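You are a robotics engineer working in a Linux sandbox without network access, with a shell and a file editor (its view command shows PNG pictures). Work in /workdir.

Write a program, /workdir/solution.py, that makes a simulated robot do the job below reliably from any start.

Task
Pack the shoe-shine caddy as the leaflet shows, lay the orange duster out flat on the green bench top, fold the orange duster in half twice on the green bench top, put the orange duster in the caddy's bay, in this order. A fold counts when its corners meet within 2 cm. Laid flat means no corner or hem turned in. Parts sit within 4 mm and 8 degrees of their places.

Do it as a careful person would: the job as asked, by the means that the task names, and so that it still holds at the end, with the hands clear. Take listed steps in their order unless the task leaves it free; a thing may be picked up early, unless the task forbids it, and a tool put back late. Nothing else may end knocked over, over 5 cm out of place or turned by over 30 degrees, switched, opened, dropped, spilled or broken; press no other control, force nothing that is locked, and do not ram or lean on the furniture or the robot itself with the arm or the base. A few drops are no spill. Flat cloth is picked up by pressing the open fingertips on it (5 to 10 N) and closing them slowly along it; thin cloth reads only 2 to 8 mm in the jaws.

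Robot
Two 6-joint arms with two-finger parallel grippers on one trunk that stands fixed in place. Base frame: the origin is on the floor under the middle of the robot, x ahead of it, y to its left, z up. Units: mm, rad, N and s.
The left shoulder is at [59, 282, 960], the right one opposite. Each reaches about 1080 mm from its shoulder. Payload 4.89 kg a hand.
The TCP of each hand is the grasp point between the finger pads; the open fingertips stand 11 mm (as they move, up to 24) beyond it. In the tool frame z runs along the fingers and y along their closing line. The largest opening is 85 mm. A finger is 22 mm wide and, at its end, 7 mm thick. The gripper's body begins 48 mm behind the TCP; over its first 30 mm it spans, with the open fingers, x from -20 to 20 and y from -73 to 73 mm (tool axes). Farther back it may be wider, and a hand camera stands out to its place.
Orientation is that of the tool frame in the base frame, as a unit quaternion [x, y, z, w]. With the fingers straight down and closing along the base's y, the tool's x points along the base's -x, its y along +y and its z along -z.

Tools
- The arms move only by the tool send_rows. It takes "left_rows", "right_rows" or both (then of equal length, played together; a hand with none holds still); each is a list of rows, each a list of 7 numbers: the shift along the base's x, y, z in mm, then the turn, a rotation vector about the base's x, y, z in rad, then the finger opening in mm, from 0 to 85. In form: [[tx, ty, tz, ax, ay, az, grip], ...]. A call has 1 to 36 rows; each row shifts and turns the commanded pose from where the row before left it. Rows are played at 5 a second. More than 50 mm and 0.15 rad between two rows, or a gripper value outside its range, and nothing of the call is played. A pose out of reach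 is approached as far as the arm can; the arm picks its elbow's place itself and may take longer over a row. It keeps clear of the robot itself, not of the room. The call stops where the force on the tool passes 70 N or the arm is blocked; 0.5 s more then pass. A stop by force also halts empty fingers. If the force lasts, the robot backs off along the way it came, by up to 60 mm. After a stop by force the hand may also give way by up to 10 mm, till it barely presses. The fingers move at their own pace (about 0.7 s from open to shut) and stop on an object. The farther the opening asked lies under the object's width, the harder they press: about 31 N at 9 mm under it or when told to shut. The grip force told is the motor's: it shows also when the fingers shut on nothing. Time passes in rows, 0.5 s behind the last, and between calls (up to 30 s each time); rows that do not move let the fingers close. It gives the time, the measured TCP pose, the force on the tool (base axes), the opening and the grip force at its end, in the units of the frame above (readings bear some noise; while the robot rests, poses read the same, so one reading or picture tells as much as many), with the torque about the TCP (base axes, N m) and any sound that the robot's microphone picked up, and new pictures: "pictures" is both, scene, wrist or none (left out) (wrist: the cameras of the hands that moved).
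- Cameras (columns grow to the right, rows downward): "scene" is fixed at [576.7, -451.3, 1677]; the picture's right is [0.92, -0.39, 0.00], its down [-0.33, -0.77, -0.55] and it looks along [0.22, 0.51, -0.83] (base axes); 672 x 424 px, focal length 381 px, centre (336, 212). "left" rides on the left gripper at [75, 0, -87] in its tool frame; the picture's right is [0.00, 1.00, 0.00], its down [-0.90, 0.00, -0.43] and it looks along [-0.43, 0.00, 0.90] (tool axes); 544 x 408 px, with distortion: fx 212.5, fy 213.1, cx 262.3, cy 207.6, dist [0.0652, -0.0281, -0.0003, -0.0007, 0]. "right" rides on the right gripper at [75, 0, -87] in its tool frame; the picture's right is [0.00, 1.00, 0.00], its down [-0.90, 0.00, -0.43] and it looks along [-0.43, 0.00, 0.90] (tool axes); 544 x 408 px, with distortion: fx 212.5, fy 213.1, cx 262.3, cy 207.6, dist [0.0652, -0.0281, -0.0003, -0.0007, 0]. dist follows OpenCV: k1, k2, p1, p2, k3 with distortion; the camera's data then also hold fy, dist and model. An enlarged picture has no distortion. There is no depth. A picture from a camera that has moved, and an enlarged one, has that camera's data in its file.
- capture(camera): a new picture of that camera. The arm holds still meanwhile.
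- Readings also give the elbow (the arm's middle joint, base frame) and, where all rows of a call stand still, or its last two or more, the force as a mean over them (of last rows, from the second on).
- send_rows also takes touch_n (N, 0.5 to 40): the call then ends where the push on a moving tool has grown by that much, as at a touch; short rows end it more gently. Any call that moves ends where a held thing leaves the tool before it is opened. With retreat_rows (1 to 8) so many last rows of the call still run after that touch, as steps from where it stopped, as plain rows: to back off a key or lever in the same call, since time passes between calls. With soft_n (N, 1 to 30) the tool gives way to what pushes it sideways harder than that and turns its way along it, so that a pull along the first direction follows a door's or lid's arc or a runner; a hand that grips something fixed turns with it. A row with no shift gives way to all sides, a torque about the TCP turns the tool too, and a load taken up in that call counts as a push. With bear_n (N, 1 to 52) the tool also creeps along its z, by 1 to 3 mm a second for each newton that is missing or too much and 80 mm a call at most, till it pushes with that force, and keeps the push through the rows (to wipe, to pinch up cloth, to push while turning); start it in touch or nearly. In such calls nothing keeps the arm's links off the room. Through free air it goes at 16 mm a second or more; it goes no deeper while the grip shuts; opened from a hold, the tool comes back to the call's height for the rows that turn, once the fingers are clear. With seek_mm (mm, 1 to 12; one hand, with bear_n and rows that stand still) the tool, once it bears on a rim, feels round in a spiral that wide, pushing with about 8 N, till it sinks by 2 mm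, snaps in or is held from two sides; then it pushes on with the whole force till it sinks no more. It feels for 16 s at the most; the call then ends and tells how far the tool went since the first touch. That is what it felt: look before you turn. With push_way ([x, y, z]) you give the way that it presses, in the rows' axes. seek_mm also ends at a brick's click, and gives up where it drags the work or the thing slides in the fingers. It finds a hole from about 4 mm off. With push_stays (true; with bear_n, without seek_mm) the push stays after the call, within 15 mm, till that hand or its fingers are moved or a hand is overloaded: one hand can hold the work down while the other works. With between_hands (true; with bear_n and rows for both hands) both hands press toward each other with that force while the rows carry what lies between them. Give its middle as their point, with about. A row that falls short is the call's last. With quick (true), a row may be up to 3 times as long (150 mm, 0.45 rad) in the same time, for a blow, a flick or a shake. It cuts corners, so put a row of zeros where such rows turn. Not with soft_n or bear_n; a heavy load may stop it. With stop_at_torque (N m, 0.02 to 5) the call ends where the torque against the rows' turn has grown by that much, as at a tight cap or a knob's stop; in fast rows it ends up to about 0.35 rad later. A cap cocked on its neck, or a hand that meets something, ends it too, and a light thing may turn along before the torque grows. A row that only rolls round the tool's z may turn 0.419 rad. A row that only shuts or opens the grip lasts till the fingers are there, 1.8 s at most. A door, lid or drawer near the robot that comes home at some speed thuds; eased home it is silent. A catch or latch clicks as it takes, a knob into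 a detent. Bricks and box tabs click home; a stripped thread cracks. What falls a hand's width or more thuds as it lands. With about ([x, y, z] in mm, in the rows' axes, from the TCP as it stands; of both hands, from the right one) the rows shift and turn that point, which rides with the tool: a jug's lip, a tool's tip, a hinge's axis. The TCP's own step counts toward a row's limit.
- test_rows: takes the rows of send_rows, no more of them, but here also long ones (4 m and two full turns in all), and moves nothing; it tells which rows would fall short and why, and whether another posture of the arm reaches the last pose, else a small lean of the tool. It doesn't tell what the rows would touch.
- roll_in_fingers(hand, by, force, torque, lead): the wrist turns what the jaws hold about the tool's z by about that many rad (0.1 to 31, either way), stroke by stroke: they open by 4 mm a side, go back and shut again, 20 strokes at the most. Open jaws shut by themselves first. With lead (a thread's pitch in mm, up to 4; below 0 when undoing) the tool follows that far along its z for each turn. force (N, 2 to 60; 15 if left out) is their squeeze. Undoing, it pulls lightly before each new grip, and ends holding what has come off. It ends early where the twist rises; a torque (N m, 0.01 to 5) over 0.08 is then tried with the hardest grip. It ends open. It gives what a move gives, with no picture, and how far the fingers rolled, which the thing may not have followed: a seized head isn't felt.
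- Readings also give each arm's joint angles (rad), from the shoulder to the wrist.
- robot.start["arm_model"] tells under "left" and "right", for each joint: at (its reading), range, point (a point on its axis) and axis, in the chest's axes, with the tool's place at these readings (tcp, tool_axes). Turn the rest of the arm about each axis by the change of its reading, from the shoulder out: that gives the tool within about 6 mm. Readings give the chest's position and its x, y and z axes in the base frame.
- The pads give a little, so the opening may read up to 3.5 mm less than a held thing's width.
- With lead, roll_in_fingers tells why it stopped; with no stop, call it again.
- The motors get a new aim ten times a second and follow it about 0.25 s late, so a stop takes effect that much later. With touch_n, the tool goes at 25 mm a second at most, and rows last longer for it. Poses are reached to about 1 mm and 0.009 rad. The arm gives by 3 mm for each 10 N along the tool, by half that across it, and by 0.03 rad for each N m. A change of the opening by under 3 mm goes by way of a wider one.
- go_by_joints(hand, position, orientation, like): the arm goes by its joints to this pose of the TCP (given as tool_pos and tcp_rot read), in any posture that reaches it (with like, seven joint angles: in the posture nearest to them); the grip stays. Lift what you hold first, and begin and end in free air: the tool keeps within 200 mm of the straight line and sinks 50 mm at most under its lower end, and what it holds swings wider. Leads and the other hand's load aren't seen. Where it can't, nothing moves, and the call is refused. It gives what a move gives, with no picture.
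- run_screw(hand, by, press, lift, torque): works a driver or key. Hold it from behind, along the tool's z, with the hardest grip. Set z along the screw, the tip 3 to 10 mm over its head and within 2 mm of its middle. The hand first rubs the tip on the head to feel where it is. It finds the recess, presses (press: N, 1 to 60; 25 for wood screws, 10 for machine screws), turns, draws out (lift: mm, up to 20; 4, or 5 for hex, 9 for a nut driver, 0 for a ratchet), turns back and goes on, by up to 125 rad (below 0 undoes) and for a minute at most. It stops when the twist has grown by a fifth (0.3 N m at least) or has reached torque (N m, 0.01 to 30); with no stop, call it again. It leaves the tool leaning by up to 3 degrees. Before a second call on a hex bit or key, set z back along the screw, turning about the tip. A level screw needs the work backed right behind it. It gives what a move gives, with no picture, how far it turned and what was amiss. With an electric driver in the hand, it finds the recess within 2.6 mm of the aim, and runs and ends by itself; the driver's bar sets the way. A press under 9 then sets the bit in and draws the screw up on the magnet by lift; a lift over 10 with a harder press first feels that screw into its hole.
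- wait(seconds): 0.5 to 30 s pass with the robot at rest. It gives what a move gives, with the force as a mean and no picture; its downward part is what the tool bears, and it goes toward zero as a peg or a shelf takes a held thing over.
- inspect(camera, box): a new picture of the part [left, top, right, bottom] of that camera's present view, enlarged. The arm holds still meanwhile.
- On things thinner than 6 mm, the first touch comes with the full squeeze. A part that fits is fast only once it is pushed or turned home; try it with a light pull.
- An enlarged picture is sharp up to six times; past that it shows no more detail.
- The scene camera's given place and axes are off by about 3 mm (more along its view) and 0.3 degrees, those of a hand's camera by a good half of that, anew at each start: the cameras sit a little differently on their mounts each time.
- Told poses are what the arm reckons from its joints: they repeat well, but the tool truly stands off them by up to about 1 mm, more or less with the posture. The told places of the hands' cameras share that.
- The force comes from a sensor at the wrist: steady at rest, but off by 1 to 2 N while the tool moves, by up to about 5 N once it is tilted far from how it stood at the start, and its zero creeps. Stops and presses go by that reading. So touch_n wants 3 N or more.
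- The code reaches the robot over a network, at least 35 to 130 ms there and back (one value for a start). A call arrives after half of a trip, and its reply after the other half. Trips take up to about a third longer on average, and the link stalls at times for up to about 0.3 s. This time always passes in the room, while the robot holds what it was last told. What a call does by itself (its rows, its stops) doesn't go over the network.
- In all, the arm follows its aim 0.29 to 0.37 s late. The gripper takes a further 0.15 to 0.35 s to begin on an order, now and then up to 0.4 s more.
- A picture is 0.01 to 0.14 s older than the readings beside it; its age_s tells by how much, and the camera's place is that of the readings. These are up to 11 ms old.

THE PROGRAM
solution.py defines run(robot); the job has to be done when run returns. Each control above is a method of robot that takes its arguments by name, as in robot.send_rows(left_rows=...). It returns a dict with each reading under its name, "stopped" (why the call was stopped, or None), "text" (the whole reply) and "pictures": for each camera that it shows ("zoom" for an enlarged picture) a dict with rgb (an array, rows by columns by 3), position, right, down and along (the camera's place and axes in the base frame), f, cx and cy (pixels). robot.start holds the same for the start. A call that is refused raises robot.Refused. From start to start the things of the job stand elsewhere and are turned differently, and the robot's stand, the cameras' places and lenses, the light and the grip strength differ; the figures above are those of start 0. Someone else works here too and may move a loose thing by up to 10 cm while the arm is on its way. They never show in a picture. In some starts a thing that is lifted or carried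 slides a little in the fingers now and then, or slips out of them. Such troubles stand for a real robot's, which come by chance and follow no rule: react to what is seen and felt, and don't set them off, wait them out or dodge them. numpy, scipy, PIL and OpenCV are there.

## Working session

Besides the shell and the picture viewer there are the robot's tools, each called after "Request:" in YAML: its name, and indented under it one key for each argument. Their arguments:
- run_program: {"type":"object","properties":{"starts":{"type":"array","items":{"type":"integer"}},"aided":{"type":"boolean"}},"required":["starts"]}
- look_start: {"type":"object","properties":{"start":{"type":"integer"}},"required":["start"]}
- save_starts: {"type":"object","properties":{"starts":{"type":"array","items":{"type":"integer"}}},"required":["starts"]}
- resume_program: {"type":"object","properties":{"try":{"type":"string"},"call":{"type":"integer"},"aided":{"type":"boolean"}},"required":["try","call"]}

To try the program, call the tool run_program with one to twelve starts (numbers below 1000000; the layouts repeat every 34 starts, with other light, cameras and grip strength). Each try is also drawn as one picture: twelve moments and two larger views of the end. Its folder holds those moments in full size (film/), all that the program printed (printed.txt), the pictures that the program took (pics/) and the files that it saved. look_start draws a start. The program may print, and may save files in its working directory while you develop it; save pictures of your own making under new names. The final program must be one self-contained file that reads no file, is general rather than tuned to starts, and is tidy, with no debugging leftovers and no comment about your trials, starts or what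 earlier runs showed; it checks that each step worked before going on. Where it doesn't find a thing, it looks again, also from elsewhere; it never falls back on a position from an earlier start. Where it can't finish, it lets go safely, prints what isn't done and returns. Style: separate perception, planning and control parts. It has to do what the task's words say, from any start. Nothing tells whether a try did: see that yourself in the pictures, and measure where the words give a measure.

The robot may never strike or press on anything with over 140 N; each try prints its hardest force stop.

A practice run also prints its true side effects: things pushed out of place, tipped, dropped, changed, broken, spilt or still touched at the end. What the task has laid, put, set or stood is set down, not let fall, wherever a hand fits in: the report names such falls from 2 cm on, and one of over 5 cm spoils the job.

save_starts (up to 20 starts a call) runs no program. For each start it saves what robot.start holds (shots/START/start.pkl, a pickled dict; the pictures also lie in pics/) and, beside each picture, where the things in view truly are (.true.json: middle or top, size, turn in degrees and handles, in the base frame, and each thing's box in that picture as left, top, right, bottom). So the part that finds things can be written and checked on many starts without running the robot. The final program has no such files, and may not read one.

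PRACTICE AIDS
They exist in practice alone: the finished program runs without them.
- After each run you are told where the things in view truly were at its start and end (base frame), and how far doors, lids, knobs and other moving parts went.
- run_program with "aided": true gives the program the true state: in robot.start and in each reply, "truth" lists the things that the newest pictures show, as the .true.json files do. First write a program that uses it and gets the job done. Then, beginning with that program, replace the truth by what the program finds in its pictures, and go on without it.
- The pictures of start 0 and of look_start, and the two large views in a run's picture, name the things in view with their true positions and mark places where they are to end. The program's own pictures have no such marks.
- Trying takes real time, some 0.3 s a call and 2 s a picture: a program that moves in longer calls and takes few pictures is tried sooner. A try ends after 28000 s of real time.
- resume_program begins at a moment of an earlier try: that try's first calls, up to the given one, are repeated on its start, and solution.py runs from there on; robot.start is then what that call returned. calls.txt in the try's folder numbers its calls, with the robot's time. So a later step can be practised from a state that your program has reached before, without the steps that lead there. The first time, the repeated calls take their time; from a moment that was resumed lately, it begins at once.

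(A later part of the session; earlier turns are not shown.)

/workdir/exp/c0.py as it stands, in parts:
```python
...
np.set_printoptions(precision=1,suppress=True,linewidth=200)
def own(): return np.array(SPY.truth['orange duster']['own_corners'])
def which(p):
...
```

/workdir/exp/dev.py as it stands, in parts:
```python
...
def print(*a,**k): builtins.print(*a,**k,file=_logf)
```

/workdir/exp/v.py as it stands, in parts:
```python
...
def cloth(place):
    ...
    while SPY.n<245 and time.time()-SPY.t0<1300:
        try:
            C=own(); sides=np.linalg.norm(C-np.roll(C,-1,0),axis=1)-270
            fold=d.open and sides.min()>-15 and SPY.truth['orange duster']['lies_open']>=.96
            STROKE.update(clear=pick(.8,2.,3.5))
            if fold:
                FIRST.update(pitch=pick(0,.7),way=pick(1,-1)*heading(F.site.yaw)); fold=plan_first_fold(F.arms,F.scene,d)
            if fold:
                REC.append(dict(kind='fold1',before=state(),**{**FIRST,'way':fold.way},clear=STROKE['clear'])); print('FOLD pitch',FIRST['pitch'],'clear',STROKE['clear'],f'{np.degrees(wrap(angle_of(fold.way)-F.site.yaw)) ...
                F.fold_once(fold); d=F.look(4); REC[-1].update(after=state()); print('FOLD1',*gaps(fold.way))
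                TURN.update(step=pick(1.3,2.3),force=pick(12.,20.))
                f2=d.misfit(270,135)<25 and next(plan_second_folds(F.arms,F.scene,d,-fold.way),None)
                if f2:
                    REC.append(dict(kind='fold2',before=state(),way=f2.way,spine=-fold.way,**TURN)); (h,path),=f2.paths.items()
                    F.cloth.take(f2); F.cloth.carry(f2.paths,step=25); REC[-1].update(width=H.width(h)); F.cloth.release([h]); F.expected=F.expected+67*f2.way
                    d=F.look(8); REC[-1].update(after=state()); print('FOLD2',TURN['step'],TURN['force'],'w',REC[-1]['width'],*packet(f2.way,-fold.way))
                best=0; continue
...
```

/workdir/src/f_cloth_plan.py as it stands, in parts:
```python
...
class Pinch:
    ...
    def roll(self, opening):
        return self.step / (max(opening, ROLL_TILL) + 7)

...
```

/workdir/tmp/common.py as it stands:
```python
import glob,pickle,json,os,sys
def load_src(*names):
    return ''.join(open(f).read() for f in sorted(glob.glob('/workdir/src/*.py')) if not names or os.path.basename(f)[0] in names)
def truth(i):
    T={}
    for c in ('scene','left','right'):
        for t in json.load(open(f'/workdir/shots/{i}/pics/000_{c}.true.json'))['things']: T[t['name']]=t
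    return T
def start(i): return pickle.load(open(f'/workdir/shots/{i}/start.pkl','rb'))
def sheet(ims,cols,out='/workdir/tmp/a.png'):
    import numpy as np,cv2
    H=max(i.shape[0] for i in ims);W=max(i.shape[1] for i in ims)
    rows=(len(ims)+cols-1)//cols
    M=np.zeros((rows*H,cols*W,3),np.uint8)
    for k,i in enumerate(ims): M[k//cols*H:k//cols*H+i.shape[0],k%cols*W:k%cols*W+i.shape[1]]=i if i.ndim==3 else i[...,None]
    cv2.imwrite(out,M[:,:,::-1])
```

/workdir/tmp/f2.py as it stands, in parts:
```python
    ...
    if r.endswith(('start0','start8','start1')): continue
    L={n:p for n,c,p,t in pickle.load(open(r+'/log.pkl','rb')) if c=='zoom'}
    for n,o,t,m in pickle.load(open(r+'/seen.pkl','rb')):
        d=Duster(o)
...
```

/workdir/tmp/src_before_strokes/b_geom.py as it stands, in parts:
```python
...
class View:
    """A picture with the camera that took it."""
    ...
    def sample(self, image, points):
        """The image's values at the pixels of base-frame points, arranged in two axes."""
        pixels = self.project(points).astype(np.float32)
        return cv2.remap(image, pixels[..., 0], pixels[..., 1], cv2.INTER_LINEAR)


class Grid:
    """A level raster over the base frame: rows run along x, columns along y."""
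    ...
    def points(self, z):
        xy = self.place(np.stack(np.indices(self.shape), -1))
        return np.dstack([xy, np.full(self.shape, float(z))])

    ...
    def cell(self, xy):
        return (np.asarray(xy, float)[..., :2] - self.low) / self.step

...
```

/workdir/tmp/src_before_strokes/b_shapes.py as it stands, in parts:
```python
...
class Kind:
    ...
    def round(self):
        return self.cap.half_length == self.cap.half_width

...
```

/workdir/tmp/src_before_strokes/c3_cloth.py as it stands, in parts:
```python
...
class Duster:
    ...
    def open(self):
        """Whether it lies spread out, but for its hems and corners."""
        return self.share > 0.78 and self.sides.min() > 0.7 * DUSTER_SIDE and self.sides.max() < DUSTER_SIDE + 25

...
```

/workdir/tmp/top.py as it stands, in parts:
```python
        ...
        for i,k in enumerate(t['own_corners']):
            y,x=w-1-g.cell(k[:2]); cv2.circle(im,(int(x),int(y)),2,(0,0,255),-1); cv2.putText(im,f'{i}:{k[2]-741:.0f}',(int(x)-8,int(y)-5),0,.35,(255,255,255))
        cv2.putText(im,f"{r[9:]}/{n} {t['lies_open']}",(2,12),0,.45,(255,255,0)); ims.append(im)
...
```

Request:
run_program:
  starts: [1,2,3,4,5,6,7,9,10,14,16,17]
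  aided: true

```text
start 1: the program ran to its end; ended at 578 s after 248 calls; force stops 0; side effects: none; picture: runs/065_start1/film.png
truly, at the start (base frame, mm): black wax tin middle [677.0, -275.0, 753.0], turned 169.0 degrees; brown wax tin middle [339.0, -584.0, 753.0], turned 58.0 degrees; cream wax tin middle [659.0, -384.0, 753.0], turned 124.0 degrees; black dauber middle [540.0, -263.0, 768.0], turned -1.0 degrees; brown dauber middle [447.0, -262.0, 768.0], turned -107.0 degrees; cream dauber middle [614.0, -275.0, 768.0], turned 22.0 degrees; blue cream pot middle [555.0, -454.0, 763.0], turned -143.0 degrees; red cream pot middle [333.0, -419.0, 763.0], turned -132.0 degrees; black buffing brush middle [359.0, -297.0, 758.0], turned 46.0 degrees; brown buffing brush middle [423.0, -402.0, 758.0], turned 7.0 degrees; orange duster middle [448.0, 146.0, 758.0], its own corners [[555.0, 169.0, 784.0], [494.0, 78.0, 742.0], [459.0, 98.0, 761.0], [400.0, 259.0, 747.0]], 30% lying open; green bench top top [630.0, 0.0, 740.0], turned -90.0 degrees; caddy's bay top [402.0, -110.0, 752.0], turned -90.0 degrees; shoe-shine caddy middle [495.0, -110.0, 758.0], turned -90.0 degrees; leaflet middle [841.0, -80.0, 873.0], turned -87.0 degrees
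truly, at the end (base frame, mm): black wax tin middle [677.0, -275.0, 753.0], turned 169.0 degrees; brown wax tin middle [339.0, -584.0, 753.0], turned 58.0 degrees; cream wax tin middle [659.0, -384.0, 753.0], turned 124.0 degrees; black dauber middle [540.0, -263.0, 768.0], turned -1.0 degrees; brown dauber middle [447.0, -262.0, 768.0], turned -107.0 degrees; cream dauber middle [614.0, -275.0, 768.0], turned 22.0 degrees; blue cream pot middle [555.0, -454.0, 763.0], turned -143.0 degrees; red cream pot middle [333.0, -419.0, 763.0], turned -132.0 degrees; black buffing brush middle [359.0, -297.0, 758.0], turned 46.0 degrees; brown buffing brush middle [423.0, -402.0, 758.0], turned 7.0 degrees; orange duster middle [447.0, 374.0, 752.0], its own corners [[435.0, 490.0, 741.0], [459.0, 379.0, 764.0], [543.0, 324.0, 741.0], [391.0, 247.0, 741.0]], 37% lying open; green bench top top [630.0, 0.0, 740.0], turned -90.0 degrees; caddy's bay top [402.0, -110.0, 752.0], turned -90.0 degrees

start 2: the program ran to its end; ended at 542 s after 228 calls; force stops 0; side effects: none; picture: runs/065_start2/film.png
truly, at the start (base frame, mm): black wax tin middle [794.0, -361.0, 753.0], turned -137.0 degrees; brown wax tin middle [656.0, -253.0, 753.0], turned -10.0 degrees; cream wax tin middle [1048.0, -280.0, 753.0], turned -107.0 degrees; black dauber middle [892.0, -260.0, 768.0], turned 122.0 degrees; brown dauber middle [695.0, -320.0, 768.0], turned 143.0 degrees; cream dauber middle [676.0, -435.0, 768.0], turned 160.0 degrees; blue cream pot middle [750.0, -489.0, 763.0], turned -116.0 degrees; red cream pot middle [625.0, -330.0, 763.0], turned 87.0 degrees; black buffing brush middle [774.0, -265.0, 758.0], turned 3.0 degrees; brown buffing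 brush middle [920.0, -412.0, 758.0], turned 37.0 degrees; orange duster middle [789.0, 240.0, 755.0], its own corners [[868.0, 308.0, 745.0], [863.0, 229.0, 741.0], [800.0, 120.0, 774.0], [672.0, 299.0, 745.0]], 37% lying open; green bench top top [930.0, 100.0, 740.0], turned -90.0 degrees; caddy's bay top [702.0, -10.0, 752.0], turned -90.0 degrees; shoe-shine caddy middle [795.0, -10.0, 758.0], turned -90.0 degrees
truly, at the end (base frame, mm): black wax tin middle [794.0, -361.0, 753.0], turned -137.0 degrees; brown wax tin middle [656.0, -253.0, 753.0], turned -10.0 degrees; cream wax tin middle [1048.0, -280.0, 753.0], turned -107.0 degrees; black dauber middle [892.0, -260.0, 768.0], turned 122.0 degrees; brown dauber middle [695.0, -320.0, 768.0], turned 143.0 degrees; cream dauber middle [676.0, -435.0, 768.0], turned 160.0 degrees; blue cream pot middle [750.0, -489.0, 763.0], turned -116.0 degrees; red cream pot middle [625.0, -330.0, 763.0], turned 87.0 degrees; black buffing brush middle [774.0, -265.0, 758.0], turned 3.0 degrees; brown buffing brush middle [920.0, -412.0, 758.0], turned 37.0 degrees; orange duster middle [775.0, 471.0, 754.0], its own corners [[830.0, 401.0, 743.0], [838.0, 411.0, 747.0], [760.0, 432.0, 763.0], [785.0, 433.0, 774.0]], 19% lying open; green bench top top [930.0, 100.0, 740.0], turned -90.0 degrees; caddy's bay top [702.0, -10.0, 752.0], turned -90.0 degrees

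start 3: the program ran to its end; ended at 556 s after 241 calls; force stops 0; side effects: none; picture: runs/065_start3/film.png
truly, at the start (base frame, mm): black wax tin middle [530.0, -331.0, 753.0], turned -113.0 degrees; brown wax tin middle [490.0, -243.0, 753.0], turned -152.0 degrees; cream wax tin middle [780.0, -351.0, 753.0], turned -39.0 degrees; black dauber middle [510.0, -400.0, 768.0], turned -33.0 degrees; brown dauber middle [599.0, -345.0, 768.0], turned 76.0 degrees; cream dauber middle [649.0, -280.0, 768.0], turned -24.0 degrees; blue cream pot middle [874.0, -359.0, 763.0], turned 9.0 degrees; red cream pot middle [531.0, -493.0, 763.0], turned 97.0 degrees; black buffing brush middle [811.0, -261.0, 758.0], turned 173.0 degrees; brown buffing brush middle [662.0, -496.0, 758.0], turned 102.0 degrees; orange duster middle [575.0, 273.0, 760.0], its own corners [[664.0, 312.0, 752.0], [645.0, 230.0, 742.0], [611.0, 241.0, 766.0], [478.0, 357.0, 741.0]], 28% lying open; green bench top top [780.0, 50.0, 740.0], turned -90.0 degrees; caddy's bay top [552.0, -60.0, 752.0], turned -90.0 degrees; shoe-shine caddy middle [645.0, -60.0, 758.0], turned -90.0 degrees
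truly, at the end (base frame, mm): black wax tin middle [530.0, -331.0, 753.0], turned -113.0 degrees; brown wax tin middle [490.0, -243.0, 753.0], turned -152.0 degrees; cream wax tin middle [780.0, -351.0, 753.0], turned -39.0 degrees; black dauber middle [510.0, -400.0, 768.0], turned -33.0 degrees; brown dauber middle [599.0, -345.0, 768.0], turned 76.0 degrees; cream dauber middle [649.0, -280.0, 768.0], turned -24.0 degrees; blue cream pot middle [874.0, -359.0, 763.0], turned 9.0 degrees; red cream pot middle [531.0, -493.0, 763.0], turned 97.0 degrees; black buffing brush middle [811.0, -261.0, 758.0], turned 173.0 degrees; brown buffing brush middle [662.0, -496.0, 758.0], turned 102.0 degrees; orange duster middle [513.0, 350.0, 745.0], its own corners [[568.0, 499.0, 742.0], [601.0, 447.0, 744.0], [538.0, 185.0, 754.0], [524.0, 236.0, 760.0]], 54% lying open; green bench top top [780.0, 50.0, 740.0], turned -90.0 degrees; caddy's bay top [552.0, -60.0, 752.0], turned -90.0 degrees

start 4: the program ran to its end; ended at 545 s after 227 calls; force stops 0; side effects: none; picture: runs/065_start4/film.png
truly, at the start (base frame, mm): black wax tin middle [537.0, -234.0, 753.0], turned -76.0 degrees; brown wax tin middle [432.0, -182.0, 753.0], turned -95.0 degrees; cream wax tin middle [706.0, -188.0, 753.0], turned -79.0 degrees; black dauber middle [473.0, -276.0, 768.0], turned 114.0 degrees; brown dauber middle [429.0, -257.0, 768.0], turned 0.0 degrees; cream dauber middle [871.0, -229.0, 768.0], turned 145.0 degrees; blue cream pot middle [538.0, -308.0, 763.0], turned 33.0 degrees; red cream pot middle [456.0, -363.0, 763.0], turned -6.0 degrees; black buffing brush middle [798.0, -309.0, 758.0], turned -176.0 degrees; brown buffing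 brush middle [572.0, -427.0, 758.0], turned 36.0 degrees; orange duster middle [626.0, 339.0, 758.0], its own corners [[654.0, 450.0, 741.0], [696.0, 309.0, 748.0], [659.0, 290.0, 766.0], [533.0, 413.0, 746.0]], 30% lying open; green bench top top [730.0, 100.0, 740.0], turned -90.0 degrees; caddy's bay top [502.0, -10.0, 752.0], turned -90.0 degrees; shoe-shine caddy middle [595.0, -10.0, 758.0], turned -90.0 degrees
truly, at the end (base frame, mm): black wax tin middle [537.0, -234.0, 753.0], turned -76.0 degrees; brown wax tin middle [432.0, -182.0, 753.0], turned -95.0 degrees; cream wax tin middle [706.0, -188.0, 753.0], turned -79.0 degrees; black dauber middle [473.0, -276.0, 768.0], turned 114.0 degrees; brown dauber middle [429.0, -257.0, 768.0], turned 0.0 degrees; cream dauber middle [871.0, -229.0, 768.0], turned 145.0 degrees; blue cream pot middle [538.0, -308.0, 763.0], turned 33.0 degrees; red cream pot middle [456.0, -363.0, 763.0], turned -6.0 degrees; black buffing brush middle [798.0, -309.0, 758.0], turned -176.0 degrees; brown buffing brush middle [572.0, -427.0, 758.0], turned 36.0 degrees; orange duster middle [547.0, 351.0, 742.0], its own corners [[638.0, 181.0, 744.0], [715.0, 442.0, 741.0], [454.0, 520.0, 745.0], [398.0, 259.0, 741.0]], 97% lying open; green bench top top [730.0, 100.0, 740.0], turned -90.0 degrees; caddy's bay top [502.0, -10.0, 752.0], turned -90.0 degrees

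start 5: the program ran to its end; ended at 595 s after 274 calls; force stops 0; side effects: none; picture: runs/065_start5/film.png
truly, at the start (base frame, mm): black wax tin middle [740.0, -289.0, 753.0], turned 111.0 degrees; brown wax tin middle [632.0, -232.0, 753.0], turned 25.0 degrees; cream wax tin middle [612.0, -493.0, 753.0], turned 99.0 degrees; black dauber middle [674.0, -336.0, 768.0], turned 60.0 degrees; brown dauber middle [764.0, -492.0, 768.0], turned -91.0 degrees; cream dauber middle [735.0, -379.0, 768.0], turned -154.0 degrees; blue cream pot middle [852.0, -232.0, 763.0], turned 149.0 degrees; red cream pot middle [542.0, -401.0, 763.0], turned -84.0 degrees; black buffing brush middle [618.0, -370.0, 758.0], turned -85.0 degrees; brown buffing brush middle [945.0, -427.0, 758.0], turned 100.0 degrees; orange duster middle [729.0, 315.0, 752.0], its own corners [[827.0, 405.0, 741.0], [786.0, 268.0, 741.0], [663.0, 199.0, 750.0], [670.0, 431.0, 745.0]], 44% lying open; green bench top top [880.0, 50.0, 740.0], turned -90.0 degrees; caddy's bay top [652.0, -60.0, 752.0], turned -90.0 degrees; shoe-shine caddy middle [745.0, -60.0, 758.0], turned -90.0 degrees
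truly, at the end (base frame, mm): black wax tin middle [740.0, -289.0, 753.0], turned 111.0 degrees; brown wax tin middle [632.0, -232.0, 753.0], turned 25.0 degrees; cream wax tin middle [612.0, -493.0, 753.0], turned 99.0 degrees; black dauber middle [674.0, -336.0, 768.0], turned 60.0 degrees; brown dauber middle [764.0, -492.0, 768.0], turned -91.0 degrees; cream dauber middle [735.0, -379.0, 768.0], turned -154.0 degrees; blue cream pot middle [852.0, -232.0, 763.0], turned 149.0 degrees; red cream pot middle [542.0, -401.0, 763.0], turned -84.0 degrees; black buffing brush middle [618.0, -370.0, 758.0], turned -85.0 degrees; brown buffing brush middle [945.0, -427.0, 758.0], turned 100.0 degrees; orange duster middle [666.0, 331.0, 745.0], its own corners [[673.0, 281.0, 741.0], [498.0, 320.0, 732.0], [672.0, 509.0, 741.0], [841.0, 302.0, 758.0]], 74% lying open; green bench top top [880.0, 50.0, 740.0], turned -90.0 degrees; caddy's bay top [652.0, -60.0, 752.0], turned -90.0 degrees

start 6: the program ran to its end; ended at 592 s after 252 calls; force stops 0; side effects: none; picture: runs/065_start6/film.png
truly, at the start (base frame, mm): black wax tin middle [541.0, -407.0, 753.0], turned 0.0 degrees; brown wax tin middle [321.0, -197.0, 753.0], turned -96.0 degrees; cream wax tin middle [453.0, -200.0, 753.0], turned 91.0 degrees; black dauber middle [378.0, -348.0, 768.0], turned -117.0 degrees; brown dauber middle [462.0, -143.0, 768.0], turned 77.0 degrees; cream dauber middle [436.0, -319.0, 768.0], turned -95.0 degrees; red cream pot middle [378.0, -288.0, 763.0], turned 116.0 degrees; black buffing brush middle [673.0, -194.0, 758.0], turned -9.0 degrees; brown buffing brush middle [601.0, -296.0, 758.0], turned 10.0 degrees; orange duster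 middle [396.0, 398.0, 759.0], its own corners [[453.0, 488.0, 749.0], [436.0, 341.0, 742.0], [419.0, 346.0, 741.0], [330.0, 493.0, 741.0]], 26% lying open; green bench top top [580.0, 150.0, 740.0], turned -90.0 degrees; caddy's bay top [352.0, 40.0, 752.0], turned -90.0 degrees; leaflet middle [798.0, 157.0, 873.0], turned -91.0 degrees; shoe-shine caddy middle [445.0, 40.0, 758.0], turned -90.0 degrees
truly, at the end (base frame, mm): black wax tin middle [541.0, -407.0, 753.0], turned 0.0 degrees; brown wax tin middle [321.0, -197.0, 753.0], turned -96.0 degrees; cream wax tin middle [453.0, -200.0, 753.0], turned 91.0 degrees; black dauber middle [378.0, -348.0, 768.0], turned -117.0 degrees; brown dauber middle [462.0, -143.0, 768.0], turned 77.0 degrees; cream dauber middle [436.0, -319.0, 768.0], turned -95.0 degrees; blue cream pot middle [248.0, -230.0, 763.0], turned 117.0 degrees; red cream pot middle [378.0, -288.0, 763.0], turned 116.0 degrees; black buffing brush middle [673.0, -194.0, 758.0], turned -9.0 degrees; brown buffing brush middle [601.0, -296.0, 758.0], turned 10.0 degrees; orange duster middle [485.0, 372.0, 741.0], its own corners [[612.0, 520.0, 741.0], [630.0, 248.0, 741.0], [360.0, 222.0, 746.0], [351.0, 485.0, 762.0]], 100% lying open; green bench top top [580.0, 150.0, 740.0], turned -90.0 degrees; caddy's bay top [352.0, 40.0, 752.0], turned -90.0 degrees; leaflet middle [798.0, 157.0, 873.0], turned -91.0 degrees

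start 7: the program ran to its end; ended at 511 s after 222 calls; force stops 0; side effects: none; picture: runs/065_start7/film.png
truly, at the start (base frame, mm): black wax tin middle [837.0, -463.0, 753.0], turned -159.0 degrees; brown wax tin middle [562.0, -348.0, 753.0], turned -112.0 degrees; cream wax tin middle [734.0, -258.0, 753.0], turned 116.0 degrees; black dauber middle [832.0, -368.0, 768.0], turned 126.0 degrees; brown dauber middle [544.0, -481.0, 768.0], turned -160.0 degrees; cream dauber middle [617.0, -239.0, 768.0], turned 125.0 degrees; blue cream pot middle [700.0, -456.0, 763.0], turned 93.0 degrees; red cream pot middle [538.0, -425.0, 763.0], turned 82.0 degrees; black buffing brush middle [820.0, -282.0, 758.0], turned -72.0 degrees; brown buffing brush middle [895.0, -339.0, 758.0], turned -90.0 degrees; orange duster middle [666.0, 179.0, 759.0], its own corners [[754.0, 207.0, 745.0], [728.0, 145.0, 742.0], [691.0, 134.0, 754.0], [583.0, 270.0, 750.0]], 30% lying open; green bench top top [830.0, 50.0, 740.0], turned -90.0 degrees; caddy's bay top [602.0, -60.0, 752.0], turned -90.0 degrees; shoe-shine caddy middle [695.0, -60.0, 758.0], turned -90.0 degrees
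truly, at the end (base frame, mm): black wax tin middle [837.0, -463.0, 753.0], turned -159.0 degrees; brown wax tin middle [562.0, -348.0, 753.0], turned -112.0 degrees; cream wax tin middle [734.0, -258.0, 753.0], turned 116.0 degrees; black dauber middle [832.0, -368.0, 768.0], turned 126.0 degrees; brown dauber middle [544.0, -481.0, 768.0], turned -160.0 degrees; cream dauber middle [617.0, -239.0, 768.0], turned 125.0 degrees; blue cream pot middle [700.0, -456.0, 763.0], turned 93.0 degrees; red cream pot middle [538.0, -425.0, 763.0], turned 82.0 degrees; black buffing brush middle [820.0, -282.0, 758.0], turned -72.0 degrees; brown buffing brush middle [895.0, -339.0, 758.0], turned -90.0 degrees; orange duster middle [628.0, 321.0, 759.0], its own corners [[669.0, 376.0, 741.0], [654.0, 277.0, 741.0], [626.0, 267.0, 741.0], [603.0, 343.0, 741.0]], 25% lying open; green bench top top [830.0, 50.0, 740.0], turned -90.0 degrees; caddy's bay top [602.0, -60.0, 752.0], turned -90.0 degrees

start 9: the program ran to its end; ended at 617 s after 259 calls; force stops 0; side effects: none; picture: runs/065_start9/film.png
truly, at the start (base frame, mm): black wax tin middle [546.0, -185.0, 753.0], turned -19.0 degrees; brown wax tin middle [401.0, -226.0, 753.0], turned -3.0 degrees; cream wax tin middle [392.0, -349.0, 753.0], turned -175.0 degrees; black dauber middle [556.0, -292.0, 768.0], turned -146.0 degrees; brown dauber middle [363.0, -470.0, 768.0], turned 45.0 degrees; cream dauber middle [355.0, -418.0, 768.0], turned 136.0 degrees; blue cream pot middle [501.0, -452.0, 763.0], turned -22.0 degrees; red cream pot middle [304.0, -349.0, 763.0], turned -15.0 degrees; black buffing brush middle [659.0, -194.0, 758.0], turned 90.0 degrees; brown buffing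 brush middle [658.0, -369.0, 758.0], turned 150.0 degrees; orange duster middle [512.0, 252.0, 758.0], its own corners [[578.0, 350.0, 768.0], [575.0, 195.0, 741.0], [539.0, 190.0, 741.0], [408.0, 297.0, 755.0]], 29% lying open; green bench top top [630.0, 100.0, 740.0], turned -90.0 degrees; caddy's bay top [402.0, -10.0, 752.0], turned -90.0 degrees; leaflet middle [839.0, -85.0, 873.0], turned -80.0 degrees; shoe-shine caddy middle [495.0, -10.0, 758.0], turned -90.0 degrees
truly, at the end (base frame, mm): black wax tin middle [546.0, -185.0, 753.0], turned -19.0 degrees; brown wax tin middle [401.0, -226.0, 753.0], turned -3.0 degrees; cream wax tin middle [392.0, -349.0, 753.0], turned -175.0 degrees; black dauber middle [556.0, -292.0, 768.0], turned -146.0 degrees; brown dauber middle [363.0, -470.0, 768.0], turned 45.0 degrees; cream dauber middle [355.0, -418.0, 768.0], turned 136.0 degrees; blue cream pot middle [501.0, -452.0, 763.0], turned -22.0 degrees; red cream pot middle [304.0, -349.0, 763.0], turned -15.0 degrees; black buffing brush middle [659.0, -194.0, 758.0], turned 90.0 degrees; brown buffing brush middle [658.0, -369.0, 758.0], turned 150.0 degrees; orange duster middle [621.0, 409.0, 745.0], its own corners [[710.0, 441.0, 748.0], [688.0, 448.0, 756.0], [692.0, 430.0, 765.0], [710.0, 443.0, 741.0]], 27% lying open; green bench top top [630.0, 100.0, 740.0], turned -90.0 degrees; caddy's bay top [402.0, -10.0, 752.0], turned -90.0 degrees

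start 10: the program ran to its end; ended at 538 s after 231 calls; force stops 0; side effects: none; picture: runs/065_start10/film.png
truly, at the start (base frame, mm): black wax tin middle [805.0, -442.0, 753.0], turned 154.0 degrees; brown wax tin middle [693.0, -393.0, 753.0], turned 144.0 degrees; cream wax tin middle [698.0, -171.0, 753.0], turned 87.0 degrees; black dauber middle [673.0, -299.0, 768.0], turned 36.0 degrees; brown dauber middle [613.0, -183.0, 768.0], turned 88.0 degrees; cream dauber middle [884.0, -366.0, 768.0], turned 140.0 degrees; blue cream pot middle [558.0, -225.0, 763.0], turned -58.0 degrees; red cream pot middle [620.0, -315.0, 763.0], turned -85.0 degrees; black buffing brush middle [796.0, -203.0, 758.0], turned -148.0 degrees; brown buffing brush middle [771.0, -303.0, 758.0], turned -15.0 degrees; orange duster middle [632.0, 310.0, 759.0], its own corners [[712.0, 373.0, 754.0], [700.0, 288.0, 753.0], [634.0, 184.0, 744.0], [522.0, 362.0, 748.0]], 34% lying open; green bench top top [830.0, 100.0, 740.0], turned -90.0 degrees; caddy's bay top [602.0, -10.0, 752.0], turned -90.0 degrees; shoe-shine caddy middle [695.0, -10.0, 758.0], turned -90.0 degrees
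truly, at the end (base frame, mm): black wax tin middle [805.0, -442.0, 753.0], turned 154.0 degrees; brown wax tin middle [693.0, -393.0, 753.0], turned 144.0 degrees; cream wax tin middle [698.0, -171.0, 753.0], turned 87.0 degrees; black dauber middle [673.0, -299.0, 768.0], turned 36.0 degrees; brown dauber middle [613.0, -183.0, 768.0], turned 88.0 degrees; cream dauber middle [884.0, -366.0, 768.0], turned 140.0 degrees; blue cream pot middle [558.0, -225.0, 763.0], turned -58.0 degrees; red cream pot middle [620.0, -315.0, 763.0], turned -85.0 degrees; black buffing brush middle [796.0, -203.0, 758.0], turned -148.0 degrees; brown buffing brush middle [771.0, -303.0, 758.0], turned -15.0 degrees; orange duster middle [679.0, 375.0, 742.0], its own corners [[735.0, 194.0, 741.0], [863.0, 434.0, 741.0], [622.0, 555.0, 741.0], [503.0, 315.0, 756.0]], 98% lying open; green bench top top [830.0, 100.0, 740.0], turned -90.0 degrees; caddy's bay top [602.0, -10.0, 752.0], turned -90.0 degrees

start 14: the program ran to its end; ended at 577 s after 255 calls; force stops 0; side effects: none; picture: runs/065_start14/film.png
truly, at the start (base frame, mm): black wax tin middle [772.0, -452.0, 753.0], turned 7.0 degrees; brown wax tin middle [766.0, -220.0, 753.0], turned 71.0 degrees; cream wax tin middle [607.0, -198.0, 753.0], turned 31.0 degrees; black dauber middle [727.0, -289.0, 768.0], turned -101.0 degrees; brown dauber middle [872.0, -284.0, 768.0], turned -83.0 degrees; cream dauber middle [853.0, -212.0, 768.0], turned -161.0 degrees; blue cream pot middle [654.0, -440.0, 763.0], turned -34.0 degrees; red cream pot middle [626.0, -353.0, 763.0], turned -97.0 degrees; black buffing brush middle [611.0, -279.0, 758.0], turned -179.0 degrees; brown buffing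 brush middle [828.0, -356.0, 758.0], turned 14.0 degrees; orange duster middle [736.0, 262.0, 757.0], its own corners [[823.0, 265.0, 753.0], [790.0, 205.0, 742.0], [697.0, 152.0, 743.0], [683.0, 374.0, 747.0]], 36% lying open; green bench top top [880.0, 100.0, 740.0], turned -90.0 degrees; caddy's bay top [652.0, -10.0, 752.0], turned -90.0 degrees; shoe-shine caddy middle [745.0, -10.0, 758.0], turned -90.0 degrees
truly, at the end (base frame, mm): black wax tin middle [772.0, -452.0, 753.0], turned 7.0 degrees; brown wax tin middle [766.0, -220.0, 753.0], turned 71.0 degrees; cream wax tin middle [607.0, -198.0, 753.0], turned 31.0 degrees; black dauber middle [727.0, -289.0, 768.0], turned -101.0 degrees; brown dauber middle [872.0, -284.0, 768.0], turned -83.0 degrees; cream dauber middle [853.0, -212.0, 768.0], turned -161.0 degrees; blue cream pot middle [654.0, -440.0, 763.0], turned -34.0 degrees; red cream pot middle [626.0, -353.0, 763.0], turned -97.0 degrees; black buffing brush middle [611.0, -279.0, 758.0], turned -179.0 degrees; brown buffing brush middle [828.0, -356.0, 758.0], turned 14.0 degrees; orange duster middle [710.0, 469.0, 745.0], its own corners [[673.0, 541.0, 759.0], [682.0, 557.0, 741.0], [682.0, 559.0, 742.0], [685.0, 554.0, 749.0]], 28% lying open; green bench top top [880.0, 100.0, 740.0], turned -90.0 degrees; caddy's bay top [652.0, -10.0, 752.0], turned -90.0 degrees

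start 16: the program ran to its end; ended at 603 s after 252 calls; force stops 0; side effects: none; picture: runs/065_start16/film.png
truly, at the start (base frame, mm): black wax tin middle [558.0, -310.0, 753.0], turned -147.0 degrees; brown wax tin middle [468.0, -278.0, 753.0], turned -145.0 degrees; cream wax tin middle [649.0, -283.0, 753.0], turned -93.0 degrees; black dauber middle [627.0, -374.0, 768.0], turned 23.0 degrees; brown dauber middle [612.0, -217.0, 768.0], turned 55.0 degrees; cream dauber middle [477.0, -494.0, 768.0], turned -131.0 degrees; blue cream pot middle [670.0, -432.0, 763.0], turned -80.0 degrees; red cream pot middle [486.0, -404.0, 763.0], turned -3.0 degrees; black buffing brush middle [795.0, -262.0, 758.0], turned 119.0 degrees; brown buffing brush middle [784.0, -387.0, 758.0], turned 134.0 degrees; orange duster middle [644.0, 205.0, 761.0], its own corners [[726.0, 200.0, 760.0], [686.0, 145.0, 742.0], [649.0, 155.0, 748.0], [606.0, 304.0, 741.0]], 26% lying open; green bench top top [780.0, 50.0, 740.0], turned -90.0 degrees; caddy's bay top [552.0, -60.0, 752.0], turned -90.0 degrees; shoe-shine caddy middle [645.0, -60.0, 758.0], turned -90.0 degrees
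truly, at the end (base frame, mm): black wax tin middle [558.0, -310.0, 753.0], turned -147.0 degrees; brown wax tin middle [468.0, -278.0, 753.0], turned -145.0 degrees; cream wax tin middle [649.0, -283.0, 753.0], turned -93.0 degrees; black dauber middle [627.0, -374.0, 768.0], turned 23.0 degrees; brown dauber middle [612.0, -217.0, 768.0], turned 55.0 degrees; cream dauber middle [477.0, -494.0, 768.0], turned -131.0 degrees; blue cream pot middle [670.0, -432.0, 763.0], turned -80.0 degrees; red cream pot middle [486.0, -404.0, 763.0], turned -3.0 degrees; black buffing brush middle [795.0, -262.0, 758.0], turned 119.0 degrees; brown buffing brush middle [784.0, -387.0, 758.0], turned 134.0 degrees; orange duster middle [540.0, 280.0, 750.0], its own corners [[584.0, 294.0, 741.0], [501.0, 424.0, 761.0], [671.0, 253.0, 750.0], [527.0, 200.0, 743.0]], 41% lying open; green bench top top [780.0, 50.0, 740.0], turned -90.0 degrees; caddy's bay top [552.0, -60.0, 752.0], turned -90.0 degrees

start 17: the program ran to its end; ended at 558 s after 251 calls; force stops 0; side effects: none; picture: runs/065_start17/film.png
truly, at the start (base frame, mm): black wax tin middle [788.0, -189.0, 753.0], turned -91.0 degrees; brown wax tin middle [492.0, -172.0, 753.0], turned -100.0 degrees; cream wax tin middle [705.0, -433.0, 753.0], turned -45.0 degrees; black dauber middle [604.0, -352.0, 768.0], turned 59.0 degrees; brown dauber middle [745.0, -245.0, 768.0], turned -77.0 degrees; cream dauber middle [588.0, -115.0, 768.0], turned 63.0 degrees; blue cream pot middle [563.0, -262.0, 763.0], turned -155.0 degrees; red cream pot middle [525.0, -343.0, 763.0], turned 104.0 degrees; black buffing brush middle [691.0, -193.0, 758.0], turned 89.0 degrees; brown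 buffing brush middle [814.0, -319.0, 758.0], turned 42.0 degrees; orange duster middle [651.0, 388.0, 758.0], its own corners [[688.0, 499.0, 741.0], [722.0, 341.0, 742.0], [685.0, 342.0, 741.0], [564.0, 459.0, 741.0]], 27% lying open; green bench top top [780.0, 150.0, 740.0], turned -90.0 degrees; caddy's bay top [552.0, 40.0, 752.0], turned -90.0 degrees; shoe-shine caddy middle [645.0, 40.0, 758.0], turned -90.0 degrees
truly, at the end (base frame, mm): black wax tin middle [788.0, -189.0, 753.0], turned -91.0 degrees; brown wax tin middle [492.0, -172.0, 753.0], turned -100.0 degrees; cream wax tin middle [705.0, -433.0, 753.0], turned -45.0 degrees; black dauber middle [604.0, -352.0, 768.0], turned 59.0 degrees; brown dauber middle [745.0, -245.0, 768.0], turned -77.0 degrees; cream dauber middle [588.0, -115.0, 768.0], turned 63.0 degrees; blue cream pot middle [563.0, -262.0, 763.0], turned -155.0 degrees; red cream pot middle [525.0, -343.0, 763.0], turned 104.0 degrees; black buffing brush middle [691.0, -193.0, 758.0], turned 89.0 degrees; brown buffing brush middle [814.0, -319.0, 758.0], turned 42.0 degrees; orange duster middle [708.0, 425.0, 743.0], its own corners [[643.0, 301.0, 754.0], [803.0, 515.0, 745.0], [815.0, 534.0, 747.0], [705.0, 289.0, 751.0]], 47% lying open; green bench top top [780.0, 150.0, 740.0], turned -90.0 degrees; caddy's bay top [552.0, 40.0, 752.0], turned -90.0 degrees
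```

```bash
cd /workdir; cat > tmp/rec.py <<'EOF'
import pickle,sys,glob,numpy as np
np.set_printoptions(linewidth=200)
def I(a): return np.round(a).astype(int).tolist()
def load(run):
    for f in sorted(glob.glob(f'/workdir/runs/{run}_start*/rec.pkl'),key=lambda f:int(f.split('start')[1].split('/')[0])):
        for r in pickle.load(open(f,'rb')): yield int(f.split('start')[1].split('/')[0]),r
def shape(s,yaw):
    # corners ordered: far-left, far-right, near-right, near-left
    C=s['C']; R=np.array([[np.cos(yaw),-np.sin(yaw)],[np.sin(yaw),np.cos(yaw)]]); P=(C[:,:2]-C[:,:2].mean(0))@R
    o=np.argsort(-((np.arctan2(P[:,1],P[:,0])-np.pi/2)%(2*np.pi))); C=C[o]
    S=np.linalg.norm(C-np.roll(C,-1,0),axis=1)-270
    return f"{s['open']:.2f} far{S[0]:4.0f} R{S[1]:4.0f} L{S[3]:4.0f} near{S[2]:4.0f} z{I(C[:2,2]-741)}{I(C[2:,2]-741)}"
if __name__=='__main__':
    rows=[]
    for s,r in load(sys.argv[1]):
        if r['kind']=='spread' and 'released' in r and 'after' in r and r['after']['open']>.8:
            rows.append((r['flip']>.5,r['unpinch'],r['stroke'],r['clear'],f"{s:2}/{r['after']['n']:3} f{r['flip']:4} u{r['unpinch']:d}s{r['stroke']:d} c{r['clear']} D{r['draw']} from {r['before']['open']:.2f} | {shape(r['released'],r['yaw'])} | {shape(r['after'],r['yaw'])}"))
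    for r in sorted(rows): print(r[-1])
EOF
python3 tmp/rec.py 065; grep -h "call \|duster:\|GAVE" runs/065_start*/dev.txt | cut -c1-90 | sed 's/call [0-9]* //; s/row [0-9]*//' | sort | uniq -c
```

```text
 6/209 f 0.5 u0s1 c0.8 D1 from 0.96 | 0.83 far -11 R -46 L-106 near -10 z[0, 2][2, 2] | 0.99 far -11 R  -6 L -15 near  -7 z[0, 2][16, 14]
14/ 51 f-0.0 u0s1 c0.8 D1 from 0.36 | 0.87 far   5 R -30 L  -6 near -23 z[0, 3][15, 2] | 0.91 far   2 R  -4 L   3 near -28 z[0, 3][5, 3]
16/204 f-1.0 u0s1 c0.8 D0 from 0.92 | 0.98 far   5 R  -1 L  -5 near -12 z[0, 0][0, 0] | 1.00 far   6 R   1 L   1 near   0 z[0, 0][0, 0]
 2/158 f-0.9 u0s1 c2.0 D1 from 1.00 | 0.99 far   5 R   5 L -18 near -19 z[4, 2][2, 25] | 0.99 far   3 R   1 L  -5 near  -5 z[4, 2][2, 17]
17/229 f-1.0 u0s1 c2.0 D0 from 0.99 | 0.98 far  -5 R -14 L  -9 near -10 z[7, 10][13, 0] | 0.99 far  -6 R -13 L  -1 near  -3 z[7, 9][8, 0]
 9/145 f-0.9 u0s1 c3.5 D1 from 0.63 | 0.99 far   1 R  -1 L  -6 near -14 z[1, 0][1, 0] | 1.00 far   2 R   3 L  -8 near  -5 z[1, 0][0, 0]
10/ 47 f 0.0 u0s1 c3.5 D1 from 0.34 | 0.91 far   6 R -46 L   4 near  -7 z[0, 3][0, 2] | 0.92 far   5 R  -8 L   2 near -28 z[0, 3][0, 1]
14/221 f-1.0 u0s1 c3.5 D1 from 0.51 | 1.00 far   1 R  -4 L  -0 near   6 z[2, 6][3, 0] | 1.00 far  -0 R  -6 L   2 near   6 z[4, 6][1, 0]
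 1/158 f 1.0 u0s1 c0.8 D0 from 0.88 | 0.96 far   4 R -19 L   1 near  -1 z[0, 0][17, 9] | 0.99 far   4 R  -7 L   1 near  -0 z[0, 0][7, 3]
 2/121 f 1.0 u0s1 c0.8 D0 from 0.52 | 0.87 far   4 R -60 L -51 near -25 z[2, 8][2, 2] | 0.98 far   4 R -18 L   2 near -22 z[2, 8][15, 7]
 3/ 89 f 1.0 u0s1 c0.8 D0 from 0.84 | 0.99 far  -0 R  -7 L   0 near   5 z[0, 8][15, 13] | 1.00 far   1 R  -1 L   5 near   3 z[0, 8][10, 8]
 5/ 89 f 1.0 u0s1 c0.8 D1 from 0.41 | 0.99 far  -1 R  -3 L   4 near  -2 z[4, 0][1, 1] | 0.99 far  -1 R  -1 L   5 near  -4 z[4, 0][4, 1]
 6/244 f 1.0 u0s1 c0.8 D1 from 0.99 | 0.88 far   3 R -48 L -46 near -17 z[0, 0][4, 1] | 1.00 far   5 R   2 L -13 near -14 z[0, 0][5, 18]
 7/175 f 1.0 u0s1 c0.8 D0 from 0.38 | 1.00 far   3 R  -3 L   1 near   3 z[9, 0][19, 10] | 1.00 far   5 R   1 L   2 near   4 z[9, 0][10, 7]
 9/ 77 f 1.0 u0s1 c0.8 D0 from 0.33 | 1.00 far   2 R   1 L   4 near   1 z[1, 0][14, 0] | 1.00 far   4 R   2 L   5 near   1 z[1, 0][10, 0]
 4/227 f 1.0 u0s1 c2.0 D1 from 0.58 | 0.93 far   2 R -34 L   0 near  -6 z[0, 2][0, 11] | 0.97 far   2 R -18 L   2 near  -3 z[0, 3][0, 4]
 9/228 f 1.0 u0s1 c2.0 D1 from 0.58 | 0.87 far  -1 R -51 L -53 near   4 z[0, 0][2, 3] | 0.97 far  -2 R -10 L -10 near  -5 z[0, 0][15, 12]
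14/ 79 f 1.0 u0s1 c2.0 D0 from 0.91 | 0.89 far   2 R -52 L -49 near   6 z[5, 3][2, 4] | 1.00 far   1 R  -1 L   1 near   3 z[5, 3][10, 4]
17/ 99 f 1.0 u0s1 c2.0 D1 from 0.36 | 0.98 far   4 R  -6 L  -7 near  -9 z[0, 0][17, 17] | 0.99 far   4 R  -3 L  -1 near  -6 z[0, 0][13, 9]
17/201 f 1.0 u0s1 c2.0 D1 from 0.72 | 0.96 far -15 R -13 L -15 near -10 z[10, 18][17, 16] | 0.99 far -15 R  -4 L  -9 near  -5 z[10, 19][0, 10]
 3/ 51 f 1.0 u0s1 c3.5 D0 from 0.28 | 0.78 far   3 R-138 L -54 near -13 z[0, 0][18, 5] | 0.81 far   4 R-117 L -55 near  -4 z[0, 0][8, 2]
 4/ 99 f 1.0 u0s1 c3.5 D1 from 0.56 | 0.95 far -41 R  -3 L -40 near  -1 z[0, 12][0, 10] | 0.95 far -39 R  -1 L -42 near  -0 z[0, 10][0, 9]
 4/124 f 1.0 u0s1 c3.5 D0 from 0.95 | 1.00 far   0 R  -8 L   2 near   3 z[0, 0][16, 0] | 1.00 far  -0 R  -3 L   2 near   1 z[0, 0][11, 0]
 6/ 86 f 1.0 u0s1 c3.5 D0 from 0.73 | 0.89 far   1 R -46 L -51 near   5 z[0, 0][2, 2] | 0.99 far   1 R  -6 L  -1 near  -1 z[0, 0][17, 9]
 6/139 f 0.9 u0s1 c3.5 D0 from 0.95 | 0.99 far  -3 R   2 L -10 near -11 z[0, 0][5, 12] | 0.99 far  -2 R   1 L  -2 near  -6 z[0, 0][5, 13]
 7/ 77 f 0.9 u0s1 c3.5 D1 from 0.68 | 0.87 far  -3 R -67 L -52 near  -3 z[7, 15][2, 5] | 0.99 far  -3 R  -4 L  -0 near   0 z[7, 16][5, 7]
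10/231 f 1.0 u0s1 c3.5 D0 from 0.52 | 0.89 far   3 R -50 L -60 near   5 z[0, 0][5, 14] | 0.98 far   2 R  -8 L  -0 near  -2 z[0, 0][15, 0]
16/ 92 f 1.0 u0s1 c3.5 D0 from 0.95 | 0.98 far  -4 R -20 L   2 near  -3 z[0, 29][16, 8] | 0.99 far  -3 R -10 L   2 near  -2 z[0, 29][8, 8]
      1       send_rows right hand out of reach, approached as far as the arm can:  
      2       send_rows right hand out of reach, approached as far as the arm can:  (
      5       send_rows stopped in  (left hand): the held thing left the tool; the c
      2       send_rows stopped in  (left hand): the held thing left the tool; the co
      1       send_rows stopped in  (right hand): the held thing left the tool; the 
      1 duster: a hand fell short of its goal; looking again
     14 duster: it is not in the jaws; looking again
```

```bash
cd /workdir; for f in runs/065_start*/dev.txt; do grep -A6 "^FOLD pitch" $f | grep "FOLD\|turned\|seen" | tr '\n' ' ' | sed "s/FOLD pitch/\n$(basename $(dirname $f) | cut -c10-) p/g" | cut -c1-260; done; echo; grep -h -A0 "^FOLD2" runs/065_start*/dev.txt
```

```text
1 p 0.7 clear 0.8 -2deg    turned [-63, -6, 4] [-67, -4, 16] [181] seen 0.46/0.46 [277, 125, 267, 117, 296, 299] top 769.0  FOLD1 [-44, -4, 3] [-1, 13, 28] [194] seen 0.22/0.22 [125, 124, 127, 116, 172, 176] top 774.0  

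10 p 0 clear 0.8 -178deg    turned [-48, 3, 6] [-66, 6, 7] [81] seen 0.51/0.51 [260, 134, 277, 132, 297, 303] top 756.0  FOLD1 [2, 3, 1] [-13, 7, 14] [92] seen 0.26/0.27 [134, 136, 135, 132, 186, 193] top 766.0  

14 p 0.7 clear 2.0 -3deg    turned [-1, 1, 4] [-15, 0, 17] [100] seen 0.52/0.51 [278, 128, 271, 134, 304, 304] top 752.0  FOLD1 [-1, 1, 4] [-6, -2, 7] [111] seen 0.26/0.27 [134, 136, 133, 134, 192, 188] top 776.0  
14 p 0 clear 0.8 -179deg    turned [-51, 2, 7] [-57, -5, 11] [243] seen 0.50/0.51 [264, 131, 276, 132, 300, 300] top 754.0  FOLD1 [1, 0, 2] [-3, -6, 2] [255] seen 0.26/0.28 [138, 136, 134, 132, 190, 192] top 764.0  

16 p 0.7 clear 0.8 1deg    turned [-57, -5, 6] [76, 10, 16] [112] seen 0.51/0.51 [276, 137, 271, 131, 302, 307] top 757.0  FOLD1 [-6, -13, 14] [3, 2, 5] [123] seen 0.26/0.27 [134, 135, 136, 131, 189, 190] top 779.0  
16 p 0.7 clear 3.5 -177deg    turned [-19, -6, 17] [-8, -9, 16] [225] seen 0.51/0.52 [273, 133, 275, 127, 305, 303] top 754.0  FOLD1 [-7, -5, 13] [-3, -9, 12] 

17 p 0 clear 3.5 -4deg    turned [-1, -2, 11] [-28, 9, 24] [119] seen 0.51/0.52 [274, 131, 271, 135, 305, 302] top 754.0  FOLD1 [2, -1, 8] [2, 11, 2] 
17 p 0 clear 2.0 3deg    turned [16, 22, 1] [-56, -20, 9] [251] seen 0.47/0.47 -:0.9 -:0.3 3:0.1 2:0.1  FOLD1 [2, 22, 2] [-61, -16, 3] 

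2 p 0 clear 3.5 -177deg    turned [49, 7, 6] [-53, 1, 5] [178] seen 0.52/0.52 [273, 134, 278, 128, 309, 301] top 756.0  FOLD1 [-1, -3, 0] [-7, -1, 13] 

3 p 0.7 clear 0.8 179deg    turned [-21, 2, 15] [5, 1, 1] [109] seen 0.52/0.52 [274, 133, 279, 135, 308, 306] top 754.0  FOLD1 [-10, 0, 7] [-3, -1, 1] 

4 p 0 clear 0.8 176deg    turned [-56, 7, 9] [38, -2, 7] [144] seen 0.53/0.51 [273, 133, 283, 130, 305, 310] top 759.0  FOLD1 [-4, 7, 18] [1, 0, 11] [155] seen 0.27/0.27 [134, 135, 135, 130, 186, 191] top 779.0  

5 p 0.7 clear 2.0 177deg    turned [-8, -6, 13] [3, -8, 16] [110] seen 0.53/0.53 [274, 134, 280, 130, 310, 304] top 758.0  FOLD1 [-4, -6, 8] [12, -6, 13] [122] seen 0.26/0.28 [133, 136, 133, 131, 189, 188] top 767.0  

6 p 0 clear 2.0 -0deg [103] seen 0.99/0.95 in 13 true [-9, -14, 2, -4] z [0, 15, 0, 0]  
6 p 0.7 clear 2.0 2deg [157] seen 1.01/0.98 in 12 true [-3, -9, -6, -6] z [0, 0, 0, 14]  
6 p 0.7 clear 3.5 3deg [174] seen 1.00/0.96 in 12 true [-3, -20, -6, -7] z [0, 0, 0, 14]  

7 p 0.7 clear 2.0 175deg    turned [59, 0, 2] [-60, -13, 26] [97] seen 0.51/0.52 [269, 134, 279, 133, 306, 304] top 754.0  FOLD1 [8, -1, 1] [-4, -9, 0] [108] seen 0.26/0.27 [135, 136, 135, 133, 191, 190] top 776.0  
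7 p 0 clear 3.5 -179deg    turned [-59, 6, 13] [53, -2, 5] [195] seen 0.51/0.52 [273, 134, 274, 133, 304, 304] top 754.0  FOLD1 [-2, 6, 3] [-8, 2, 4] [207] seen 0.24/0.25 [121, 140, 124, 132, 184, 183] top 777.0  

9 p 0.7 clear 2.0 89deg [96] seen 0.65/0.64 0:0.8 1:0.6 3:0.4 -:0.2  
9 p 0.7 clear 3.5 1deg    turned [-7, -4, 21] [-23, 10, 13] [165] seen 0.52/0.52 [276, 133, 269, 136, 304, 303] top 754.0  FOLD1 [3, -4, 7] [-6, 6, 8] [176] seen 0.29/0.3 [143, 139, 150, 135, 205, 196] top 783.0  
9 p 0.7 clear 0.8 -3deg    turned [-52, 1, 9] [-58, 12, 19] [248] seen 0.52/0.52 [275, 133, 272, 137, 303, 306] top 754.0  FOLD1 [2, -2, 8] [-2, 8, 4] 

FOLD2 1.3 20.0 w 5.3 SPREAD 65 xy 59 [[-5, 44, 3], [4, 5, 13], [-52, 5, 30]]
--
FOLD2 2.3 20.0 w 3.5 SPREAD 36 xy 31 [[-2, -1, 1], [6, 21, 2], [-19, 0, 21]]
--
FOLD2 2.3 12.0 w 3.5 SPREAD 44 xy 43 [[0, -1, 3], [6, 15, 4], [-35, 1, 14]]
--
FOLD2 2.3 20.0 w 3.1 SPREAD 26 xy 20 [[2, -1, 1], [-1, 4, 8], [-18, -1, 18]]
--
FOLD2 1.3 12.0 w 6.8 SPREAD 79 xy 69 [[-12, 8, 14], [-61, 12, 31], [-66, 22, 38]]
--
FOLD2 1.3 12.0 w 3.2 SPREAD 77 xy 77 [[-71, 7, 7], [6, 5, 9], [5, 9, 10]]
--
FOLD2 1.3 12.0 w 3.2 SPREAD 28 xy 28 [[25, 11, 2], [22, 3, 2], [20, 0, 2]]
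--
FOLD2 2.3 12.0 w 3.6 SPREAD 84 xy 84 [[0, 8, 3], [-83, 15, 4], [-51, 5, 8]]
--
FOLD2 2.3 20.0 w 3.2 SPREAD 28 xy 23 [[2, 3, 2], [-5, -5, 4], [-21, 4, 19]]
--
FOLD2 1.3 20.0 w 3.3 SPREAD 40 xy 39 [[-7, -3, 0], [1, 1, 2], [-38, 5, 10]]
--
FOLD2 1.3 12.0 w 4.3 SPREAD 81 xy 75 [[1, 9, 6], [-4, 17, 17], [-74, 11, 30]]
--
FOLD2 1.3 12.0 w 3.6 SPREAD 49 xy 33 [[-4, 1, 2], [-26, 19, 31], [-32, 7, 36]]
--
FOLD2 1.3 20.0 w 2.4 SPREAD 53 xy 49 [[-4, -3, 7], [-10, 25, 9], [-49, -5, 18]]
--
FOLD2 1.3 20.0 w 3.6 SPREAD 33 xy 23 [[-2, -1, 7], [-2, 22, 15], [-18, 13, 24]]
```

```bash
cd /workdir/tmp; cat > tk.py <<'EOF'
# tk.py cols w run kind [filter]: top views after records of a kind
from common import *
import rec
exec(load_src('a','b'))
cols,w,run,kind=int(sys.argv[1]),int(sys.argv[2]),sys.argv[3],sys.argv[4].split(','); ims=[]; cache={}
for s,r in rec.load(run):
    if r['kind'] in kind and 'after' in r and eval(sys.argv[5] if len(sys.argv)>5 else '1'):
        d=f'/workdir/runs/{run}_start{s}'
        if s not in cache: cache={s:({n:p for n,c,p,t in pickle.load(open(d+'/log.pkl','rb')) if c=='zoom'},{x[0]:x for x in pickle.load(open(d+'/seen.pkl','rb'))})}
        L,S=cache[s]; n,o,t,m=S[r['after']['n']]
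        v=View(L[n]); c=(o.min(0)+o.max(0))/2; R=np.ptp(o,axis=0).max()/2+12; g=Grid(c-R,c+R,2*R/w); im=v.sample(v.rgb,g.points(742)[:w,:w])[::-1,::-1].copy()
        for i,k in enumerate(t['own_corners']):
            y,x=w-1-g.cell(k[:2]); cv2.circle(im,(int(x),int(y)),2,(0,0,255),-1); cv2.putText(im,f'{k[2]-741:.0f}',(int(x)-8,int(y)-5),0,.35,(255,255,255))
        cv2.putText(im,f"{s}/{n} {r.get('width','')}",(2,12),0,.45,(255,255,0)); ims.append(im)
sheet(ims,cols)
EOF
python3 tk.py 7 200 065 fold1,fold2; cd ..; for f in runs/065_start*/dev.txt; do grep -B3 "^duster:" $f | grep "pinched\|call" | cut -c1-75 | tr '\n' ' '| sed "s/  */ /g; s/\[/\n$(basename $(dirname $f) | cut -c10-) [/g"; done
```

```text
1 [65] pinched l:2 r:- w2.5 g21 w0.0 g0 
1 [202] pinched l:- r:- w0.0 g15 w9.5 g18 
10 [121] pinched l:- r:- w0.0 g14 w2.6 g18 
10 [139] pinched l:2 r:- w0.0 g0 w2.9 g33 
14 [134] pinched l:2 r:- w0.0 g9 w3.5 g28 
17 [32] pinched l:0 r:1 w2.4 g19 w0.0 g1 
17 [125] pinched l:- w18.0 g24 call 126 send_rows stopped in row 7 (left hand): the held thing left 
2 [53] pinched l:3 r:0 w3.2 g14 w2.4 g12 
3 [132] pinched l:3 r:- w0.0 g0 w2.9 g34 
5 [129] pinched l:3 r:- w2.4 g23 w0.0 g16 
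6 [96] pinched l:0 r:1 w0.0 g0 w2.8 g15 
6 [150] pinched l:3 r:2 w0.0 g0 w2.8 g12 
6 [167] pinched l:3 r:2 w0.0 g2 w2.8 g12 
9 [87] pinched r:1 l:2 w2.4 g19 w2.9 g9 call 88 send_rows right hand out of reach, approached as far as the a 
9 [104] pinched l:3 r:0 w2.4 g15 w1.6 g15 call 105 send_rows stopped in row 3 (right hand): the held thing left 
```

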